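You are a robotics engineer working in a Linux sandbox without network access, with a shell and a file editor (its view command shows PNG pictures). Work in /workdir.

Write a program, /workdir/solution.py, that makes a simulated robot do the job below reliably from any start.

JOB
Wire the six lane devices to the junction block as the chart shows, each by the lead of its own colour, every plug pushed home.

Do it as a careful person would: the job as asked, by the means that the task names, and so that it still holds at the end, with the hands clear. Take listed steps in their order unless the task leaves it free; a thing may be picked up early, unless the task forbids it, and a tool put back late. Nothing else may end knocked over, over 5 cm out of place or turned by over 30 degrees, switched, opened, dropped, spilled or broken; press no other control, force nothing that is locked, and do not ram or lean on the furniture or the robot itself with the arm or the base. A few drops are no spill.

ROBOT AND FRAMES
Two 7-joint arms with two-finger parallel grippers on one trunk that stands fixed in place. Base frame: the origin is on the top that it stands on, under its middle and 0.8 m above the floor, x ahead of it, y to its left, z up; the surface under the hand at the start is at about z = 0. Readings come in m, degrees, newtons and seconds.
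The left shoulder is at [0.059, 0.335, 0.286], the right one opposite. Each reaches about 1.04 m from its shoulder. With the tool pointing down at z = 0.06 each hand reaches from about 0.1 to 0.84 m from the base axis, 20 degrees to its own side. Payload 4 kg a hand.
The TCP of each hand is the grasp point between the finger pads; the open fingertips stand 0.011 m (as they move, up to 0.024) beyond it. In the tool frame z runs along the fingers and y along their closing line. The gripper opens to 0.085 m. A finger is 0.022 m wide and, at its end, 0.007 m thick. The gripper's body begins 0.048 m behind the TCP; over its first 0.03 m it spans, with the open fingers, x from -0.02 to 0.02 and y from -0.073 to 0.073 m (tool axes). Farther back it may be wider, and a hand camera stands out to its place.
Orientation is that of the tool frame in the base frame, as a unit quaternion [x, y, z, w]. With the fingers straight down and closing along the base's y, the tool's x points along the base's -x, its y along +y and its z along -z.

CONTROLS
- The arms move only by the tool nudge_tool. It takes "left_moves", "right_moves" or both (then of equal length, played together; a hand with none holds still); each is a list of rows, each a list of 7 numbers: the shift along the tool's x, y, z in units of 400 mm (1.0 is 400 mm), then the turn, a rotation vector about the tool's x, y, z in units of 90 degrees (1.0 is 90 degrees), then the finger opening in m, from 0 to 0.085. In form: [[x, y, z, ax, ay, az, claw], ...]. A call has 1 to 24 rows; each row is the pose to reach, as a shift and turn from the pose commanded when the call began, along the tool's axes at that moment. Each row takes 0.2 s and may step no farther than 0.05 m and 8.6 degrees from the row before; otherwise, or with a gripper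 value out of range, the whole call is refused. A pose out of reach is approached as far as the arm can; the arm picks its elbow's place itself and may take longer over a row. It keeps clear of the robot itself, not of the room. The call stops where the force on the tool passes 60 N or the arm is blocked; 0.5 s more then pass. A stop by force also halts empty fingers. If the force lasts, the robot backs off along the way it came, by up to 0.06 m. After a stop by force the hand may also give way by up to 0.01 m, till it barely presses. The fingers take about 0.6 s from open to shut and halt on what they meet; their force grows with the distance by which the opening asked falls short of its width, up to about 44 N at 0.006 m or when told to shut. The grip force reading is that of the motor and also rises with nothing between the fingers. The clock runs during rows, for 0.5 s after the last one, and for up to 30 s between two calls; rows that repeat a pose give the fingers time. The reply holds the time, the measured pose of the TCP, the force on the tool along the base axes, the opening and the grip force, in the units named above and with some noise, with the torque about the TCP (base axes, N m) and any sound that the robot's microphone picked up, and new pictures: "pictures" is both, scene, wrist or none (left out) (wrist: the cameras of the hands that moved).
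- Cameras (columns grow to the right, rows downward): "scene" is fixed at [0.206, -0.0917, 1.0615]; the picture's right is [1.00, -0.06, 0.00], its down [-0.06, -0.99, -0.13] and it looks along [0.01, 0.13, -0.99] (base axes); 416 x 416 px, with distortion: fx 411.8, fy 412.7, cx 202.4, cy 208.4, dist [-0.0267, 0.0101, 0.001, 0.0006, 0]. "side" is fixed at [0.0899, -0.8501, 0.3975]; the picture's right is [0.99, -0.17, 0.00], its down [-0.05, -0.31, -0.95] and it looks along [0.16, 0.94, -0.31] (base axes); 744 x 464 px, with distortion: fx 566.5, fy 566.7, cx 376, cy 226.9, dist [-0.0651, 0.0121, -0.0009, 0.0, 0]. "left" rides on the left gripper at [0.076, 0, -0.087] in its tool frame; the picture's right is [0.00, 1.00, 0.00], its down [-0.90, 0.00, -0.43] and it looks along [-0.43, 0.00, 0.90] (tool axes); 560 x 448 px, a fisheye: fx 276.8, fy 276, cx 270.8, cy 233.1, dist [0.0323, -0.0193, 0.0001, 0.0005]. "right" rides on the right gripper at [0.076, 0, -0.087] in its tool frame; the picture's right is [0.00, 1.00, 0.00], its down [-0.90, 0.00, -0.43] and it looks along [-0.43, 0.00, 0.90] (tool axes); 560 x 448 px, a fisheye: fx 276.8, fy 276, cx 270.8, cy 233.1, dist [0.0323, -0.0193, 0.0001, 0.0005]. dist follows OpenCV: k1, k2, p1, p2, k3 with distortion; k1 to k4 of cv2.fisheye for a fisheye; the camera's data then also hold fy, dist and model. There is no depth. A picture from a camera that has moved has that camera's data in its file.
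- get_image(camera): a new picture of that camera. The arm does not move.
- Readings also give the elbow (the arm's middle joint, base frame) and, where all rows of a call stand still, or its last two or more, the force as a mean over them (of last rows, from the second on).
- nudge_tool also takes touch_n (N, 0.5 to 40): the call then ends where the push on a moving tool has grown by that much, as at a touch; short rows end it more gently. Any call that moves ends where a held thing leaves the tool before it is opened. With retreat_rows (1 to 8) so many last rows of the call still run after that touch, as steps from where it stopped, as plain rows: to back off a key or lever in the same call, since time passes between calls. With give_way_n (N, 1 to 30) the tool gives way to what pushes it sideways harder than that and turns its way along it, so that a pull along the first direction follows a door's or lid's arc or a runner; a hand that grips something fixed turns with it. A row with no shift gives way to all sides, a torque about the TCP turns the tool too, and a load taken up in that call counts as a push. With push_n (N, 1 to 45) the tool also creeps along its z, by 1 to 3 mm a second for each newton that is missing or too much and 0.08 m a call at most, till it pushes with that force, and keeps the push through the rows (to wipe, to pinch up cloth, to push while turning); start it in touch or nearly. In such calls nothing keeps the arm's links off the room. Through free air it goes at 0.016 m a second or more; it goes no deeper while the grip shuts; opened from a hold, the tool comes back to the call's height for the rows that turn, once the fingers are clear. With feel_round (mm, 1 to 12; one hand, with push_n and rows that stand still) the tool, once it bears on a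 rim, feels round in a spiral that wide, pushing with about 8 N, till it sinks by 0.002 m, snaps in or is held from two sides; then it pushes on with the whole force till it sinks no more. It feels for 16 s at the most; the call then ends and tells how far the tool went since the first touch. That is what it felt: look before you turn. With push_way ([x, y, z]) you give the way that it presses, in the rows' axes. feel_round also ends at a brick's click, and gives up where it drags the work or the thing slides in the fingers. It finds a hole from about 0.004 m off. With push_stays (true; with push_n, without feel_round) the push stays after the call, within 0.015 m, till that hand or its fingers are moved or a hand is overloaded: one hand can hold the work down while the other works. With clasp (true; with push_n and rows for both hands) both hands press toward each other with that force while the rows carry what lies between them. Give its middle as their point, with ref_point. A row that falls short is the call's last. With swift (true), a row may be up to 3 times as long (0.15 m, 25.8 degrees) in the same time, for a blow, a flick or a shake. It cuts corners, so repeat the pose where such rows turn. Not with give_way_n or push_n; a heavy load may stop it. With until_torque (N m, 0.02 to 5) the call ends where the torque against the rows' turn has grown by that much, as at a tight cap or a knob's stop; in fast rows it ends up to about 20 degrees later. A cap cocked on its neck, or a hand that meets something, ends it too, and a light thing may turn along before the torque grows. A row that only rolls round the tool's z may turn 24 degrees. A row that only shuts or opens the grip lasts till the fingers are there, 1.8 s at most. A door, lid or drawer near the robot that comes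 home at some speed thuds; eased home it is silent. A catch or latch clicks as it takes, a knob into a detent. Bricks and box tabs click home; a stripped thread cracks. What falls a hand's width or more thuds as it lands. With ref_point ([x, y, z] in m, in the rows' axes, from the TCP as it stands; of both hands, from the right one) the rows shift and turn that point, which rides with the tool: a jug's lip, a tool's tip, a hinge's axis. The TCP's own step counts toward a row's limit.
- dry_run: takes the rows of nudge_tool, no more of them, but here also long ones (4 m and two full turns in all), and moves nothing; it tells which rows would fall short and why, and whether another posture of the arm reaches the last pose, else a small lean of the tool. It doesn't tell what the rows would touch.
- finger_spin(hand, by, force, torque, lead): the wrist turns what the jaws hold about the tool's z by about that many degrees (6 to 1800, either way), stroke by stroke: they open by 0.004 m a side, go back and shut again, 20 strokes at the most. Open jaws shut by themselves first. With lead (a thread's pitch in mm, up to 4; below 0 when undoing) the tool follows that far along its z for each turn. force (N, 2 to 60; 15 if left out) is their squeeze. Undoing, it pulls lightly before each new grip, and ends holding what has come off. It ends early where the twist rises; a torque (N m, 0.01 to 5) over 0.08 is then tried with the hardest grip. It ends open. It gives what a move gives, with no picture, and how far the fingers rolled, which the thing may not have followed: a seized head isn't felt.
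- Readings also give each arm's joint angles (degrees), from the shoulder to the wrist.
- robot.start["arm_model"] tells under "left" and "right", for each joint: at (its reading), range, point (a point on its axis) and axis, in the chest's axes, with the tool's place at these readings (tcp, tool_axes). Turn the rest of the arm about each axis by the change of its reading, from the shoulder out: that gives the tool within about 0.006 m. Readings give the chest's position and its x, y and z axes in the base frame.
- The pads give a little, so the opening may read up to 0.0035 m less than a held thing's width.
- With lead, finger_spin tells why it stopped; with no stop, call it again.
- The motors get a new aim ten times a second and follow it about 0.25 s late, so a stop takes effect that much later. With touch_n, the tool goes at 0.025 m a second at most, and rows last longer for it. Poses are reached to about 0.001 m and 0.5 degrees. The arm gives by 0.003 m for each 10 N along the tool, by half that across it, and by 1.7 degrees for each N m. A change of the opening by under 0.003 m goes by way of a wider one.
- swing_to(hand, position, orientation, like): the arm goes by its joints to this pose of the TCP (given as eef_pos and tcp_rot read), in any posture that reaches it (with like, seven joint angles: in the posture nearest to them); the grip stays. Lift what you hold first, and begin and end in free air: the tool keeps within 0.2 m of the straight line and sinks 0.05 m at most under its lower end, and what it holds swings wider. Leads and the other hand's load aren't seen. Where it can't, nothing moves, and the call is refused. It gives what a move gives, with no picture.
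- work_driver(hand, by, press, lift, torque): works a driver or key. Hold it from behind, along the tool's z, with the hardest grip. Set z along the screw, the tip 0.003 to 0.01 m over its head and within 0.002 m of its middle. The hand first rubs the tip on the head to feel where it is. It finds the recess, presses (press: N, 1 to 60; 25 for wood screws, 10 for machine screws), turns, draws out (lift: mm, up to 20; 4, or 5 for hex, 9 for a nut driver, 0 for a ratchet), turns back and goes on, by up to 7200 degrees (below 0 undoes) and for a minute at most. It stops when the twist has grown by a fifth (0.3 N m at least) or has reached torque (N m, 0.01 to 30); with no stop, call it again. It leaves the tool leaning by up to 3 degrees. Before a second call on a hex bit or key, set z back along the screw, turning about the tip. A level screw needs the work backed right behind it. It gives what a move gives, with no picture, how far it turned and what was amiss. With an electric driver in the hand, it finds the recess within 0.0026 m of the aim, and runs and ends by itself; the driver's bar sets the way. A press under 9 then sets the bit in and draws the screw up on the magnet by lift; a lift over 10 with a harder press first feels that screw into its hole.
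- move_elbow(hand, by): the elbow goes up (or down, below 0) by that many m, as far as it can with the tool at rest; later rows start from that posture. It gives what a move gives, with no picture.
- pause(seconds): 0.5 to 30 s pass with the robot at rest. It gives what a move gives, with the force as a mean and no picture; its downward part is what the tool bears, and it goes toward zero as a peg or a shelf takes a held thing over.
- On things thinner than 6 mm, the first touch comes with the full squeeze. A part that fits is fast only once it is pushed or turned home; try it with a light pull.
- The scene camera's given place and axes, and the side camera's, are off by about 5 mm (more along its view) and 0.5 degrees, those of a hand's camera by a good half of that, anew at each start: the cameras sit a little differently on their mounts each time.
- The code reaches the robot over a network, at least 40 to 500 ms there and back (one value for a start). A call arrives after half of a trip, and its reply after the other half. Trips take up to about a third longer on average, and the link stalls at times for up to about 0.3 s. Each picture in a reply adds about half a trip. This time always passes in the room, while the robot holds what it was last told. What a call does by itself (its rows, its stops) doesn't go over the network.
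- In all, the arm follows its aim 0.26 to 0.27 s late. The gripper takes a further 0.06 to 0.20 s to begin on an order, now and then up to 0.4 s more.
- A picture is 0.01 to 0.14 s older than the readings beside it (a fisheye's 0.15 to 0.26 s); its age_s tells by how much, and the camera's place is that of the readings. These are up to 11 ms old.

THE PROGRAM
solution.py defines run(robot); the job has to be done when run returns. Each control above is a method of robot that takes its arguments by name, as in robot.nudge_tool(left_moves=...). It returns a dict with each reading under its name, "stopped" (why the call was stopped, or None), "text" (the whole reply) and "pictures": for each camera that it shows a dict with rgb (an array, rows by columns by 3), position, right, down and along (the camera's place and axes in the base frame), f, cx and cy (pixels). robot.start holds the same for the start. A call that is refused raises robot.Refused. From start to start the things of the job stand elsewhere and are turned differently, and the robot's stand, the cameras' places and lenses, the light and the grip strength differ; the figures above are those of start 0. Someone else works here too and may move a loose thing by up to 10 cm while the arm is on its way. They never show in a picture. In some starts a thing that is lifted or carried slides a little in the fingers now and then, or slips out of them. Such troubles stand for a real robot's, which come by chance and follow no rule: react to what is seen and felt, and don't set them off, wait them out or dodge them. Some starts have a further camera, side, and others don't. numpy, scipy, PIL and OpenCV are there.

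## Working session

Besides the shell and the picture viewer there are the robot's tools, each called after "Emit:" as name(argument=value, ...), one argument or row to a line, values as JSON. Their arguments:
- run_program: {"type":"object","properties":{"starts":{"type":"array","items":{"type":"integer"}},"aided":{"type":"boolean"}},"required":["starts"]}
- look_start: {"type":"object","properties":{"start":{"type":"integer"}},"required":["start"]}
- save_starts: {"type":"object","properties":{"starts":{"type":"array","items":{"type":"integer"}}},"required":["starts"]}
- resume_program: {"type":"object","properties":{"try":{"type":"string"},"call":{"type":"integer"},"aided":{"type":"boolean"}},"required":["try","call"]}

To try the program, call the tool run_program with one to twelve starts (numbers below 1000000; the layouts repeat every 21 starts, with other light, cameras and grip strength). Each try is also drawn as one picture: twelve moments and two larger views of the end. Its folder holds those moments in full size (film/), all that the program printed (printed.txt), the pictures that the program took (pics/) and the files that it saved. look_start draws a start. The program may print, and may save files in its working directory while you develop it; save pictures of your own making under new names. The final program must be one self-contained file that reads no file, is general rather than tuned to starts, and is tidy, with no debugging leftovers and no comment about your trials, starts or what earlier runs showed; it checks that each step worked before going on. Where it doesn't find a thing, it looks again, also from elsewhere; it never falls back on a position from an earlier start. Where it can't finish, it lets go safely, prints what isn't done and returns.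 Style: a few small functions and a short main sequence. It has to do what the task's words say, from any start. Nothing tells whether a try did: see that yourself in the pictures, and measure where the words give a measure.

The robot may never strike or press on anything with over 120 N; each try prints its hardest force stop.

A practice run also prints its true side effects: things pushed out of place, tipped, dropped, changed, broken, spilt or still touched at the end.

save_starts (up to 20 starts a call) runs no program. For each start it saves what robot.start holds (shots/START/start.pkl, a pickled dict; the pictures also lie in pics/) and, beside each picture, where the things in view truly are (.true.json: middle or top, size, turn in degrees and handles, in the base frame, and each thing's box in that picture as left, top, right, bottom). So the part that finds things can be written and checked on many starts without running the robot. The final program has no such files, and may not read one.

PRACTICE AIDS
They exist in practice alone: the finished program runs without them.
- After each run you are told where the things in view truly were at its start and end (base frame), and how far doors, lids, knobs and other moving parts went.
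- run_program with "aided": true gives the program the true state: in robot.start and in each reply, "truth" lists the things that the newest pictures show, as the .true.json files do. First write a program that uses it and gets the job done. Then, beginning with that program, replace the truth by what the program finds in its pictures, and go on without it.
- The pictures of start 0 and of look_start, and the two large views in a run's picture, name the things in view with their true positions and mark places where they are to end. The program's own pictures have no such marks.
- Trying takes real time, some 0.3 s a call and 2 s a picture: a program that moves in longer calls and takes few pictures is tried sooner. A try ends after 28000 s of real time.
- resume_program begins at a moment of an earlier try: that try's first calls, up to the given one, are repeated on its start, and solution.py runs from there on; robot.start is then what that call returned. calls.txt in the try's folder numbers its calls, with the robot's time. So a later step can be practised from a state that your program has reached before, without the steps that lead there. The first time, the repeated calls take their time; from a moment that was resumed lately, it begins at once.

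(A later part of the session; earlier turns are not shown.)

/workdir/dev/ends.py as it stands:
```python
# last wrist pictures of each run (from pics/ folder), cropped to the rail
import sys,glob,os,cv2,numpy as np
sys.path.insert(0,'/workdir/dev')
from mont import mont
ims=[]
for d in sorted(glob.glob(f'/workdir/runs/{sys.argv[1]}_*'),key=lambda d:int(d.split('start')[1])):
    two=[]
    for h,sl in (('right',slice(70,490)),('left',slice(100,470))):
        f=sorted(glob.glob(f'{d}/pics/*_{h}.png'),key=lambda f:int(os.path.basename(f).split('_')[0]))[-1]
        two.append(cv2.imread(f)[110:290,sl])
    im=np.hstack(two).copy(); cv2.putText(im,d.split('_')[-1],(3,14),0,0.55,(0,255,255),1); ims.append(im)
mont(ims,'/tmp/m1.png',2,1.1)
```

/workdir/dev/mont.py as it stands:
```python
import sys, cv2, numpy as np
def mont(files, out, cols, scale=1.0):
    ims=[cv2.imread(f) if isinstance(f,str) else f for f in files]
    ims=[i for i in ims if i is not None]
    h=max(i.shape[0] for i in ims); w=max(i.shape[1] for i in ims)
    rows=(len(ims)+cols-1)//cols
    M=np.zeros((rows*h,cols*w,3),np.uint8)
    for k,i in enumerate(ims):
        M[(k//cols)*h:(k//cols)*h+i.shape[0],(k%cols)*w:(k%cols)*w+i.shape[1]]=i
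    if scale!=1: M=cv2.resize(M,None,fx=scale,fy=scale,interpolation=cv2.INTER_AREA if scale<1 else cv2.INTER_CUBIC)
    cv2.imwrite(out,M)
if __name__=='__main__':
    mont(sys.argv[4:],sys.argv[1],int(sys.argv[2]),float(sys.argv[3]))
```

Emit:
run_program(
  starts=[210,211,212,213,214,215,216,217,218,219,220,221],
)

```text
start 210: the program ran to its end; ended at 732 s after 296 calls; force stops 0; side effects: none; picture: runs/021_start210/film.png
truly, at the start (base frame, m): yellow lead middle [0.143, 0.175, 0.003]; yellow plug middle [0.271, 0.19, 0.008], turned -101.0 degrees; yellow plug middle [0.255, 0.111, 0.008], turned -101.0 degrees; blue lead middle [0.227, 0.327, 0.003]; blue plug middle [0.355, 0.316, 0.008], turned -113.0 degrees; blue plug middle [0.323, 0.242, 0.008], turned -113.0 degrees; red lead middle [0.223, 0.1, 0.004]; red plug middle [0.35, 0.078, 0.008], turned -118.0 degrees; red plug middle [0.312, 0.008, 0.008], turned -118.0 degrees; white lead middle [0.143, -0.22, 0.004]; white plug middle [0.275, -0.192, 0.008], turned -97.0 degrees; white plug middle [0.251, -0.285, 0.008], turned -96.0 degrees; green lead middle [0.166, -0.119, 0.003]; green plug middle [0.275, -0.052, 0.008], turned -76.0 degrees; green plug middle [0.295, -0.13, 0.008], turned -75.0 degrees; black lead middle [0.224, -0.294, 0.003]
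truly, at the end (base frame, m): yellow lead middle [0.279, 0.139, 0.014]; yellow plug middle [0.383, 0.27, 0.029], turned -90.0 degrees; yellow plug middle [0.383, 0.011, 0.03], turned -90.0 degrees; blue lead middle [0.278, 0.069, 0.018]; blue plug middle [0.383, 0.199, 0.03], turned -89.0 degrees; blue plug middle [0.382, -0.057, 0.031], turned -91.0 degrees; red lead middle [0.262, 0.089, 0.012]; red plug middle [0.383, 0.13, 0.03], turned -90.0 degrees; red plug middle [0.383, 0.045, 0.03], turned -90.0 degrees; white lead middle [0.297, -0.148, 0.022]; white plug middle [0.382, -0.024, 0.03], turned -87.0 degrees; white plug middle [0.383, -0.21, 0.03], turned -90.0 degrees; green lead middle [0.269, -0.189, 0.012]; green plug middle [0.382, -0.125, 0.03], turned -90.0 degrees; green plug middle [0.383, -0.28, 0.03], turned -90.0 degrees; black lead middle [0.289, -0.2, 0.014]
All six leads are wired as the chart shows.

start 211: the program ran to its end; ended at 629 s after 263 calls; force stops 0; side effects: none; picture: runs/021_start211/film.png
truly, at the start (base frame, m): yellow lead middle [0.23, 0.188, 0.003]; yellow plug middle [0.348, 0.238, 0.008], turned -85.0 degrees; yellow plug middle [0.355, 0.158, 0.008], turned -85.0 degrees; blue lead middle [0.28, 0.338, 0.003]; blue plug middle [0.405, 0.366, 0.008], turned -96.0 degrees; blue plug middle [0.397, 0.286, 0.008], turned -96.0 degrees; red lead middle [0.209, 0.077, 0.003]; red plug middle [0.335, 0.102, 0.008], turned -97.0 degrees; red plug middle [0.325, 0.023, 0.008], turned -97.0 degrees; white lead middle [0.2, -0.216, 0.003]; white plug middle [0.307, -0.145, 0.008], turned -74.0 degrees; white plug middle [0.328, -0.222, 0.008], turned -74.0 degrees; green lead middle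 [0.286, -0.082, 0.003]; green plug middle [0.408, -0.04, 0.008], turned -89.0 degrees; green plug middle [0.409, -0.12, 0.008], turned -89.0 degrees; black lead middle [0.243, -0.407, 0.003]
truly, at the end (base frame, m): yellow lead middle [0.329, 0.188, 0.015]; yellow plug middle [0.433, 0.32, 0.03], turned -90.0 degrees; yellow plug middle [0.433, 0.061, 0.03], turned -90.0 degrees; blue lead middle [0.327, 0.114, 0.018]; blue plug middle [0.432, 0.248, 0.03], turned -86.0 degrees; blue plug middle [0.433, -0.007, 0.03], turned -90.0 degrees; red lead middle [0.312, 0.142, 0.013]; red plug middle [0.433, 0.18, 0.03], turned -90.0 degrees; red plug middle [0.433, 0.095, 0.03], turned -90.0 degrees; white lead middle [0.321, -0.086, 0.015]; white plug middle [0.433, 0.026, 0.03], turned -89.0 degrees; white plug middle [0.433, -0.16, 0.03], turned -90.0 degrees; green lead middle [0.32, -0.129, 0.015]; green plug middle [0.433, -0.075, 0.03], turned -90.0 degrees; green plug middle [0.433, -0.23, 0.03], turned -91.0 degrees; black lead middle [0.329, -0.17, 0.018]
All six leads are wired as the chart shows.

start 212: the program ran to its end; ended at 704 s after 314 calls; force stops 0; side effects: none; picture: runs/021_start212/film.png
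truly, at the start (base frame, m): yellow lead middle [0.146, 0.186, 0.005]; yellow plug middle [0.276, 0.183, 0.008], turned -108.0 degrees; yellow plug middle [0.247, 0.109, 0.008], turned -110.0 degrees; blue lead middle [0.156, 0.238, 0.003]; blue plug middle [0.262, 0.307, 0.008], turned -77.0 degrees; blue plug middle [0.286, 0.23, 0.008], turned -74.0 degrees; red lead middle [0.15, -0.018, 0.003]; red plug middle [0.278, -0.02, 0.008], turned -109.0 degrees; red plug middle [0.252, -0.096, 0.008], turned -109.0 degrees; white lead middle [0.109, -0.187, 0.003]; white plug middle [0.236, -0.167, 0.008], turned -99.0 degrees; white plug middle [0.223, -0.246, 0.008], turned -99.0 degrees; green lead middle [0.224, -0.134, 0.006]; green plug middle [0.335, -0.081, 0.008], turned -79.0 degrees; green plug middle [0.35, -0.16, 0.008], turned -79.0 degrees; black lead middle [0.217, -0.349, 0.003]
truly, at the end (base frame, m): yellow lead middle [0.279, 0.14, 0.013]; yellow plug middle [0.383, 0.27, 0.03], turned -90.0 degrees; yellow plug middle [0.383, 0.011, 0.03], turned -91.0 degrees; blue lead middle [0.278, 0.072, 0.02]; blue plug middle [0.383, 0.2, 0.03], turned -90.0 degrees; blue plug middle [0.383, -0.057, 0.03], turned -90.0 degrees; red lead middle [0.262, 0.088, 0.014]; red plug middle [0.383, 0.13, 0.03], turned -90.0 degrees; red plug middle [0.383, 0.045, 0.03], turned -90.0 degrees; white lead middle [0.268, -0.12, 0.011]; white plug middle [0.382, -0.024, 0.029], turned -89.0 degrees; white plug middle [0.383, -0.21, 0.03], turned -90.0 degrees; green lead middle [0.333, -0.132, 0.024]; green plug middle [0.383, -0.124, 0.03], turned -91.0 degrees; green plug middle [0.383, -0.279, 0.03], turned -92.0 degrees; black lead middle [0.279, -0.221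, 0.015]
All six leads are wired as the chart shows.

start 213: the program ran to its end; ended at 658 s after 294 calls; force stops 0; side effects: none; picture: runs/021_start213/film.png
truly, at the start (base frame, m): yellow lead middle [0.166, 0.122, 0.003]; yellow plug middle [0.281, 0.179, 0.008], turned -82.0 degrees; yellow plug middle [0.292, 0.099, 0.008], turned -82.0 degrees; blue lead middle [0.207, 0.362, 0.003]; blue plug middle [0.335, 0.35, 0.008], turned -113.0 degrees; blue plug middle [0.303, 0.277, 0.008], turned -113.0 degrees; red lead middle [0.198, 0.009, 0.003]; red plug middle [0.315, 0.062, 0.008], turned -84.0 degrees; red plug middle [0.324, -0.018, 0.008], turned -84.0 degrees; white lead middle [0.22, -0.259, 0.004]; white plug middle [0.332, -0.184, 0.008], turned -75.0 degrees; white plug middle [0.342, -0.266, 0.009], turned -70.0 degrees; green lead middle [0.199, -0.093, 0.003]; green plug middle [0.324, -0.061, 0.008], turned -94.0 degrees; green plug middle [0.318, -0.141, 0.008], turned -94.0 degrees; black lead middle [0.221, -0.286, 0.005]
truly, at the end (base frame, m): yellow lead middle [0.279, 0.139, 0.015]; yellow plug middle [0.383, 0.27, 0.03], turned -90.0 degrees; yellow plug middle [0.382, 0.011, 0.03], turned -90.0 degrees; blue lead middle [0.278, 0.065, 0.017]; blue plug middle [0.383, 0.199, 0.03], turned -88.0 degrees; blue plug middle [0.383, -0.056, 0.03], turned -92.0 degrees; red lead middle [0.262, 0.089, 0.012]; red plug middle [0.383, 0.13, 0.03], turned -90.0 degrees; red plug middle [0.383, 0.045, 0.03], turned -90.0 degrees; white lead middle [0.272, -0.137, 0.015]; white plug middle [0.383, -0.023, 0.03], turned -90.0 degrees; white plug middle [0.383, -0.21, 0.03], turned -90.0 degrees; green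 lead middle [0.269, -0.182, 0.015]; green plug middle [0.383, -0.126, 0.03], turned -88.0 degrees; green plug middle [0.383, -0.28, 0.03], turned -90.0 degrees; black lead middle [0.279, -0.219, 0.017]
All six leads are wired as the chart shows.

start 214: the program ran to its end; ended at 605 s after 261 calls; force stops 0; side effects: none; picture: runs/021_start214/film.png
truly, at the start (base frame, m): yellow lead middle [0.246, 0.123, 0.004]; yellow plug middle [0.35, 0.198, 0.008], turned -72.0 degrees; yellow plug middle [0.374, 0.122, 0.008], turned -74.0 degrees; blue lead middle [0.259, 0.298, 0.003]; blue plug middle [0.38, 0.34, 0.008], turned -89.0 degrees; blue plug middle [0.382, 0.26, 0.008], turned -89.0 degrees; red lead middle [0.32, 0.076, 0.003]; red plug middle [0.448, 0.079, 0.008], turned -107.0 degrees; red plug middle [0.425, 0.003, 0.008], turned -107.0 degrees; white lead middle [0.305, -0.124, 0.003]; white plug middle [0.442, -0.112, 0.008], turned -96.0 degrees; white plug middle [0.407, -0.181, 0.008], turned -98.0 degrees; green lead middle [0.307, -0.098, 0.004]; green plug middle [0.43, -0.061, 0.008], turned -91.0 degrees; green plug middle [0.429, -0.141, 0.008], turned -92.0 degrees; black lead middle [0.304, -0.362, 0.003]
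truly, at the end (base frame, m): yellow lead middle [0.379, 0.138, 0.016]; yellow plug middle [0.483, 0.27, 0.03], turned -90.0 degrees; yellow plug middle [0.483, 0.011, 0.03], turned -90.0 degrees; blue lead middle [0.378, 0.072, 0.017]; blue plug middle [0.483, 0.2, 0.029], turned -90.0 degrees; blue plug middle [0.483, -0.057, 0.03], turned -90.0 degrees; red lead middle [0.363, 0.094, 0.012]; red plug middle [0.482, 0.129, 0.03], turned -88.0 degrees; red plug middle [0.483, 0.045, 0.03], turned -91.0 degrees; white lead middle [0.368, -0.115, 0.013]; white plug middle [0.482, -0.022, 0.03], turned -92.0 degrees; white plug middle [0.483, -0.21, 0.03], turned -90.0 degrees; green lead middle [0.365, -0.204, 0.011]; green plug middle [0.483, -0.125, 0.029], turned -90.0 degrees; green plug middle [0.483, -0.28, 0.029], turned -90.0 degrees; black lead middle [0.378, -0.22, 0.017]
All six leads are wired as the chart shows.

start 215: the program ran to its end; ended at 694 s after 301 calls; force stops 0; side effects: none; picture: runs/021_start215/film.png
truly, at the start (base frame, m): yellow lead middle [0.171, 0.057, 0.003]; yellow plug middle [0.299, 0.043, 0.008], turned -114.0 degrees; yellow plug middle [0.266, -0.03, 0.008], turned -114.0 degrees; blue lead middle [0.196, 0.189, 0.003]; blue plug middle [0.304, 0.258, 0.008], turned -75.0 degrees; blue plug middle [0.324, 0.181, 0.008], turned -75.0 degrees; red lead middle [0.278, 0.007, 0.007]; red plug middle [0.391, 0.058, 0.008], turned -81.0 degrees; red plug middle [0.403, -0.021, 0.008], turned -81.0 degrees; white lead middle [0.122, -0.188, 0.003]; white plug middle [0.245, -0.151, 0.008], turned -91.0 degrees; white plug middle [0.244, -0.231, 0.008], turned -91.0 degrees; green lead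 middle [0.272, -0.146, 0.003]; green plug middle [0.399, -0.099, 0.008], turned -99.0 degrees; green plug middle [0.387, -0.178, 0.008], turned -99.0 degrees; black lead middle [0.278, -0.302, 0.003]
truly, at the end (base frame, m): yellow lead middle [0.338, 0.081, 0.016]; yellow plug middle [0.433, 0.22, 0.03], turned -90.0 degrees; yellow plug middle [0.433, -0.039, 0.03], turned -91.0 degrees; blue lead middle [0.328, 0.027, 0.018]; blue plug middle [0.433, 0.15, 0.03], turned -90.0 degrees; blue plug middle [0.433, -0.107, 0.03], turned -90.0 degrees; red lead middle [0.317, 0.037, 0.015]; red plug middle [0.433, 0.08, 0.03], turned -90.0 degrees; red plug middle [0.433, -0.005, 0.03], turned -91.0 degrees; white lead middle [0.318, -0.165, 0.013]; white plug middle [0.433, -0.073, 0.03], turned -90.0 degrees; white plug middle [0.433, -0.26, 0.03], turned -90.0 degrees; green lead middle [0.326, -0.273, 0.031]; green plug middle [0.433, -0.175, 0.03], turned -90.0 degrees; green plug middle [0.433, -0.33, 0.03], turned -90.0 degrees; black lead middle [0.331, -0.278, 0.041]
All six leads are wired as the chart shows.

start 216: the program ran to its end; ended at 610 s after 271 calls; force stops 0; side effects: none; picture: runs/021_start216/film.png
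truly, at the start (base frame, m): yellow lead middle [0.142, 0.041, 0.003]; yellow plug middle [0.253, 0.105, 0.008], turned -78.0 degrees; yellow plug middle [0.27, 0.026, 0.008], turned -78.0 degrees; blue lead middle [0.263, 0.196, 0.003]; blue plug middle [0.348, 0.292, 0.008], turned -60.0 degrees; blue plug middle [0.388, 0.222, 0.008], turned -60.0 degrees; red lead middle [0.195, -0.062, 0.003]; red plug middle [0.318, -0.029, 0.008], turned -93.0 degrees; red plug middle [0.315, -0.109, 0.008], turned -94.0 degrees; white lead middle [0.231, -0.228, 0.003]; white plug middle [0.355, -0.195, 0.008], turned -93.0 degrees; white plug middle [0.351, -0.275, 0.008], turned -93.0 degrees; green lead middle [0.227, -0.098, 0.004]; green plug middle [0.352, -0.068, 0.008], turned -95.0 degrees; green plug middle [0.345, -0.148, 0.008], turned -95.0 degrees; black lead middle [0.256, -0.374, 0.003]
truly, at the end (base frame, m): yellow lead middle [0.336, 0.129, 0.014]; yellow plug middle [0.433, 0.27, 0.03], turned -89.0 degrees; yellow plug middle [0.432, 0.011, 0.029], turned -91.0 degrees; blue lead middle [0.329, 0.078, 0.017]; blue plug middle [0.433, 0.2, 0.03], turned -90.0 degrees; blue plug middle [0.433, -0.057, 0.03], turned -90.0 degrees; red lead middle [0.34, 0.03, 0.015]; red plug middle [0.433, 0.13, 0.03], turned -89.0 degrees; red plug middle [0.433, 0.045, 0.03], turned -89.0 degrees; white lead middle [0.318, -0.116, 0.013]; white plug middle [0.433, -0.023, 0.03], turned -91.0 degrees; white plug middle [0.433, -0.21, 0.03], turned -91.0 degrees; green lead middle [0.351, -0.145, 0.018]; green plug middle [0.433, -0.125, 0.03], turned -91.0 degrees; green plug middle [0.433, -0.28, 0.03], turned -91.0 degrees; black lead middle [0.328, -0.221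, 0.015]
All six leads are wired as the chart shows.

start 217: the program ran to its end; ended at 595 s after 262 calls; force stops 0; side effects: none; picture: runs/021_start217/film.png
truly, at the start (base frame, m): yellow lead middle [0.173, 0.166, 0.003]; yellow plug middle [0.288, 0.222, 0.008], turned -82.0 degrees; yellow plug middle [0.3, 0.143, 0.008], turned -82.0 degrees; blue lead middle [0.272, 0.28, 0.003]; blue plug middle [0.364, 0.37, 0.008], turned -64.0 degrees; blue plug middle [0.399, 0.298, 0.008], turned -64.0 degrees; red lead middle [0.194, -0.01, 0.004]; red plug middle [0.315, 0.034, 0.008], turned -87.0 degrees; red plug middle [0.318, -0.046, 0.008], turned -89.0 degrees; white lead middle [0.248, -0.209, 0.003]; white plug middle [0.355, -0.137, 0.008], turned -74.0 degrees; white plug middle [0.377, -0.214, 0.008], turned -74.0 degrees; green lead middle [0.266, -0.069, 0.003]; green plug middle [0.377, -0.005, 0.008], turned -81.0 degrees; green plug middle [0.393, -0.083, 0.008], turned -80.0 degrees; black lead middle [0.209, -0.336, 0.003]
truly, at the end (base frame, m): yellow lead middle [0.329, 0.191, 0.014]; yellow plug middle [0.433, 0.32, 0.03], turned -90.0 degrees; yellow plug middle [0.433, 0.062, 0.03], turned -92.0 degrees; blue lead middle [0.329, 0.122, 0.015]; blue plug middle [0.433, 0.25, 0.03], turned -90.0 degrees; blue plug middle [0.432, -0.008, 0.03], turned -88.0 degrees; red lead middle [0.312, 0.138, 0.014]; red plug middle [0.433, 0.18, 0.03], turned -90.0 degrees; red plug middle [0.432, 0.095, 0.031], turned -90.0 degrees; white lead middle [0.318, -0.068, 0.014]; white plug middle [0.433, 0.027, 0.03], turned -90.0 degrees; white plug middle [0.433, -0.16, 0.03], turned -90.0 degrees; green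 lead middle [0.315, -0.151, 0.012]; green plug middle [0.433, -0.075, 0.03], turned -90.0 degrees; green plug middle [0.433, -0.23, 0.03], turned -90.0 degrees; black lead middle [0.328, -0.17, 0.017]
All six leads are wired as the chart shows.

start 218: the program ran to its end; ended at 662 s after 284 calls; force stops 0; side effects: none; picture: runs/021_start218/film.png
truly, at the start (base frame, m): yellow lead middle [0.176, 0.02, 0.003]; yellow plug middle [0.302, 0.05, 0.008], turned -95.0 degrees; yellow plug middle [0.294, -0.029, 0.008], turned -95.0 degrees; blue lead middle [0.106, 0.107, 0.003]; blue plug middle [0.204, 0.187, 0.008], turned -66.0 degrees; blue plug middle [0.235, 0.113, 0.008], turned -72.0 degrees; red lead middle [0.206, -0.026, 0.004]; red plug middle [0.328, 0.012, 0.008], turned -90.0 degrees; red plug middle [0.328, -0.068, 0.008], turned -90.0 degrees; white lead middle [0.099, -0.141, 0.003]; white plug middle [0.227, -0.155, 0.008], turned -114.0 degrees; white plug middle [0.194, -0.228, 0.008], turned -114.0 degrees; green lead middle [0.208, -0.247, 0.003]; green plug middle [0.311, -0.171, 0.008], turned -72.0 degrees; green plug middle [0.337, -0.247, 0.008], turned -72.0 degrees; black lead middle [0.229, -0.473, 0.003]
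truly, at the end (base frame, m): yellow lead middle [0.282, 0.077, 0.015]; yellow plug middle [0.383, 0.22, 0.03], turned -90.0 degrees; yellow plug middle [0.383, -0.039, 0.029], turned -90.0 degrees; blue lead middle [0.279, 0.033, 0.017]; blue plug middle [0.383, 0.15, 0.029], turned -90.0 degrees; blue plug middle [0.382, -0.106, 0.03], turned -93.0 degrees; red lead middle [0.262, 0.041, 0.012]; red plug middle [0.383, 0.08, 0.03], turned -90.0 degrees; red plug middle [0.383, -0.005, 0.03], turned -90.0 degrees; white lead middle [0.268, -0.166, 0.013]; white plug middle [0.383, -0.073, 0.029], turned -90.0 degrees; white plug middle [0.383, -0.26, 0.03], turned -90.0 degrees; green lead middle [0.265, -0.254, 0.012]; green plug middle [0.383, -0.176, 0.03], turned -89.0 degrees; green plug middle [0.383, -0.33, 0.03], turned -90.0 degrees; black lead middle [0.278, -0.27, 0.017]
All six leads are wired as the chart shows.

start 219: the program ran to its end; ended at 617 s after 258 calls; force stops 0; side effects: none; picture: runs/021_start219/film.png
truly, at the start (base frame, m): yellow lead middle [0.203, 0.157, 0.006]; yellow plug middle [0.326, 0.194, 0.009], turned -86.0 degrees; yellow plug middle [0.323, 0.116, 0.008], turned -95.0 degrees; blue lead middle [0.258, 0.22, 0.005]; blue plug middle [0.334, 0.324, 0.008], turned -53.0 degrees; blue plug middle [0.38, 0.259, 0.008], turned -57.0 degrees; red lead middle [0.27, 0.148, 0.003]; red plug middle [0.4, 0.136, 0.008], turned -112.0 degrees; red plug middle [0.366, 0.064, 0.008], turned -113.0 degrees; white lead middle [0.19, -0.235, 0.003]; white plug middle [0.311, -0.193, 0.008], turned -89.0 degrees; white plug middle [0.313, -0.273, 0.008], turned -89.0 degrees; green lead middle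 [0.22, 0.002, 0.003]; green plug middle [0.348, 0.007, 0.008], turned -106.0 degrees; green plug middle [0.326, -0.07, 0.008], turned -106.0 degrees; black lead middle [0.229, -0.345, 0.003]
truly, at the end (base frame, m): yellow lead middle [0.329, 0.138, 0.016]; yellow plug middle [0.433, 0.27, 0.03], turned -90.0 degrees; yellow plug middle [0.433, 0.011, 0.03], turned -90.0 degrees; blue lead middle [0.328, 0.072, 0.017]; blue plug middle [0.433, 0.2, 0.03], turned -90.0 degrees; blue plug middle [0.433, -0.057, 0.03], turned -90.0 degrees; red lead middle [0.313, 0.096, 0.012]; red plug middle [0.433, 0.13, 0.03], turned -90.0 degrees; red plug middle [0.433, 0.045, 0.03], turned -90.0 degrees; white lead middle [0.318, -0.116, 0.012]; white plug middle [0.433, -0.023, 0.03], turned -91.0 degrees; white plug middle [0.433, -0.21, 0.029], turned -90.0 degrees; green lead middle [0.315, -0.202, 0.013]; green plug middle [0.433, -0.125, 0.03], turned -90.0 degrees; green plug middle [0.433, -0.28, 0.03], turned -90.0 degrees; black lead middle [0.328, -0.22, 0.017]
All six leads are wired as the chart shows.

start 220: the program ran to its end; ended at 659 s after 268 calls; force stops 0; side effects: none; picture: runs/021_start220/film.png
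truly, at the start (base frame, m): yellow lead middle [0.229, 0.122, 0.004]; yellow plug middle [0.358, 0.126, 0.008], turned -104.0 degrees; yellow plug middle [0.334, 0.051, 0.008], turned -107.0 degrees; blue lead middle [0.308, 0.135, 0.003]; blue plug middle [0.41, 0.206, 0.008], turned -81.0 degrees; blue plug middle [0.441, 0.129, 0.008], turned -73.0 degrees; red lead middle [0.326, -0.018, 0.003]; red plug middle [0.448, 0.021, 0.008], turned -90.0 degrees; red plug middle [0.448, -0.059, 0.008], turned -90.0 degrees; white lead middle [0.291, -0.29, 0.003]; white plug middle [0.409, -0.239, 0.008], turned -85.0 degrees; white plug middle [0.416, -0.319, 0.008], turned -85.0 degrees; green lead middle [0.266, -0.15, 0.003]; green plug middle [0.389, -0.114, 0.008], turned -92.0 degrees; green plug middle [0.387, -0.194, 0.008], turned -92.0 degrees; black lead middle [0.273, -0.452, 0.003]
truly, at the end (base frame, m): yellow lead middle [0.379, 0.088, 0.015]; yellow plug middle [0.483, 0.22, 0.03], turned -90.0 degrees; yellow plug middle [0.483, -0.039, 0.03], turned -90.0 degrees; blue lead middle [0.378, 0.022, 0.016]; blue plug middle [0.483, 0.15, 0.029], turned -90.0 degrees; blue plug middle [0.482, -0.106, 0.03], turned -93.0 degrees; red lead middle [0.362, 0.038, 0.012]; red plug middle [0.483, 0.08, 0.03], turned -90.0 degrees; red plug middle [0.483, -0.005, 0.03], turned -90.0 degrees; white lead middle [0.372, -0.186, 0.014]; white plug middle [0.483, -0.073, 0.03], turned -89.0 degrees; white plug middle [0.483, -0.26, 0.03], turned -90.0 degrees; green lead middle [0.37, -0.233, 0.014]; green plug middle [0.483, -0.175, 0.03], turned -90.0 degrees; green plug middle [0.483, -0.33, 0.03], turned -91.0 degrees; black lead middle [0.378, -0.27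, 0.017]
All six leads are wired as the chart shows.

start 221: the program ran to its end; ended at 596 s after 262 calls; force stops 0; side effects: none; picture: runs/021_start221/film.png
truly, at the start (base frame, m): yellow lead middle [0.31, 0.158, 0.003]; yellow plug middle [0.443, 0.182, 0.008], turned -112.0 degrees; yellow plug middle [0.413, 0.108, 0.008], turned -112.0 degrees; blue lead middle [0.229, 0.224, 0.003]; blue plug middle [0.336, 0.296, 0.008], turned -74.0 degrees; blue plug middle [0.358, 0.219, 0.008], turned -74.0 degrees; red lead middle [0.26, 0.021, 0.003]; red plug middle [0.382, 0.064, 0.008], turned -88.0 degrees; red plug middle [0.383, -0.015, 0.008], turned -88.0 degrees; white lead middle [0.287, -0.218, 0.003]; white plug middle [0.41, -0.183, 0.008], turned -92.0 degrees; white plug middle [0.407, -0.263, 0.008], turned -92.0 degrees; green lead middle [0.332, -0.075, 0.003]; green plug middle [0.457, -0.036, 0.008], turned -91.0 degrees; green plug middle [0.452, -0.115, 0.008], turned -90.0 degrees; black lead middle [0.306, -0.349, 0.003]
truly, at the end (base frame, m): yellow lead middle [0.381, 0.131, 0.016]; yellow plug middle [0.483, 0.27, 0.03], turned -90.0 degrees; yellow plug middle [0.483, 0.011, 0.03], turned -90.0 degrees; blue lead middle [0.378, 0.07, 0.017]; blue plug middle [0.483, 0.2, 0.03], turned -90.0 degrees; blue plug middle [0.483, -0.057, 0.03], turned -90.0 degrees; red lead middle [0.363, 0.079, 0.013]; red plug middle [0.483, 0.13, 0.03], turned -90.0 degrees; red plug middle [0.483, 0.045, 0.03], turned -90.0 degrees; white lead middle [0.368, -0.118, 0.014]; white plug middle [0.483, -0.023, 0.03], turned -90.0 degrees; white plug middle [0.482, -0.21, 0.03], turned -90.0 degrees; green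 lead middle [0.365, -0.201, 0.013]; green plug middle [0.483, -0.125, 0.03], turned -90.0 degrees; green plug middle [0.483, -0.28, 0.03], turned -91.0 degrees; black lead middle [0.378, -0.22, 0.018]
All six leads are wired as the chart shows.
```

```bash
cd /workdir && python3 dev/ends.py 021; ls runs/021_start215 runs/021_start215/film
```

```text
runs/021_start215:
calls.txt
film
film.png
pics
printed.txt
solution.py

runs/021_start215/film:
00_0s.png
01_42s.png
02_74s.png
03_108s.png
04_140s.png
05_182s.png
06_231s.png
07_293s.png
08_376s.png
09_464s.png
10_583s.png
11_694s.png
```

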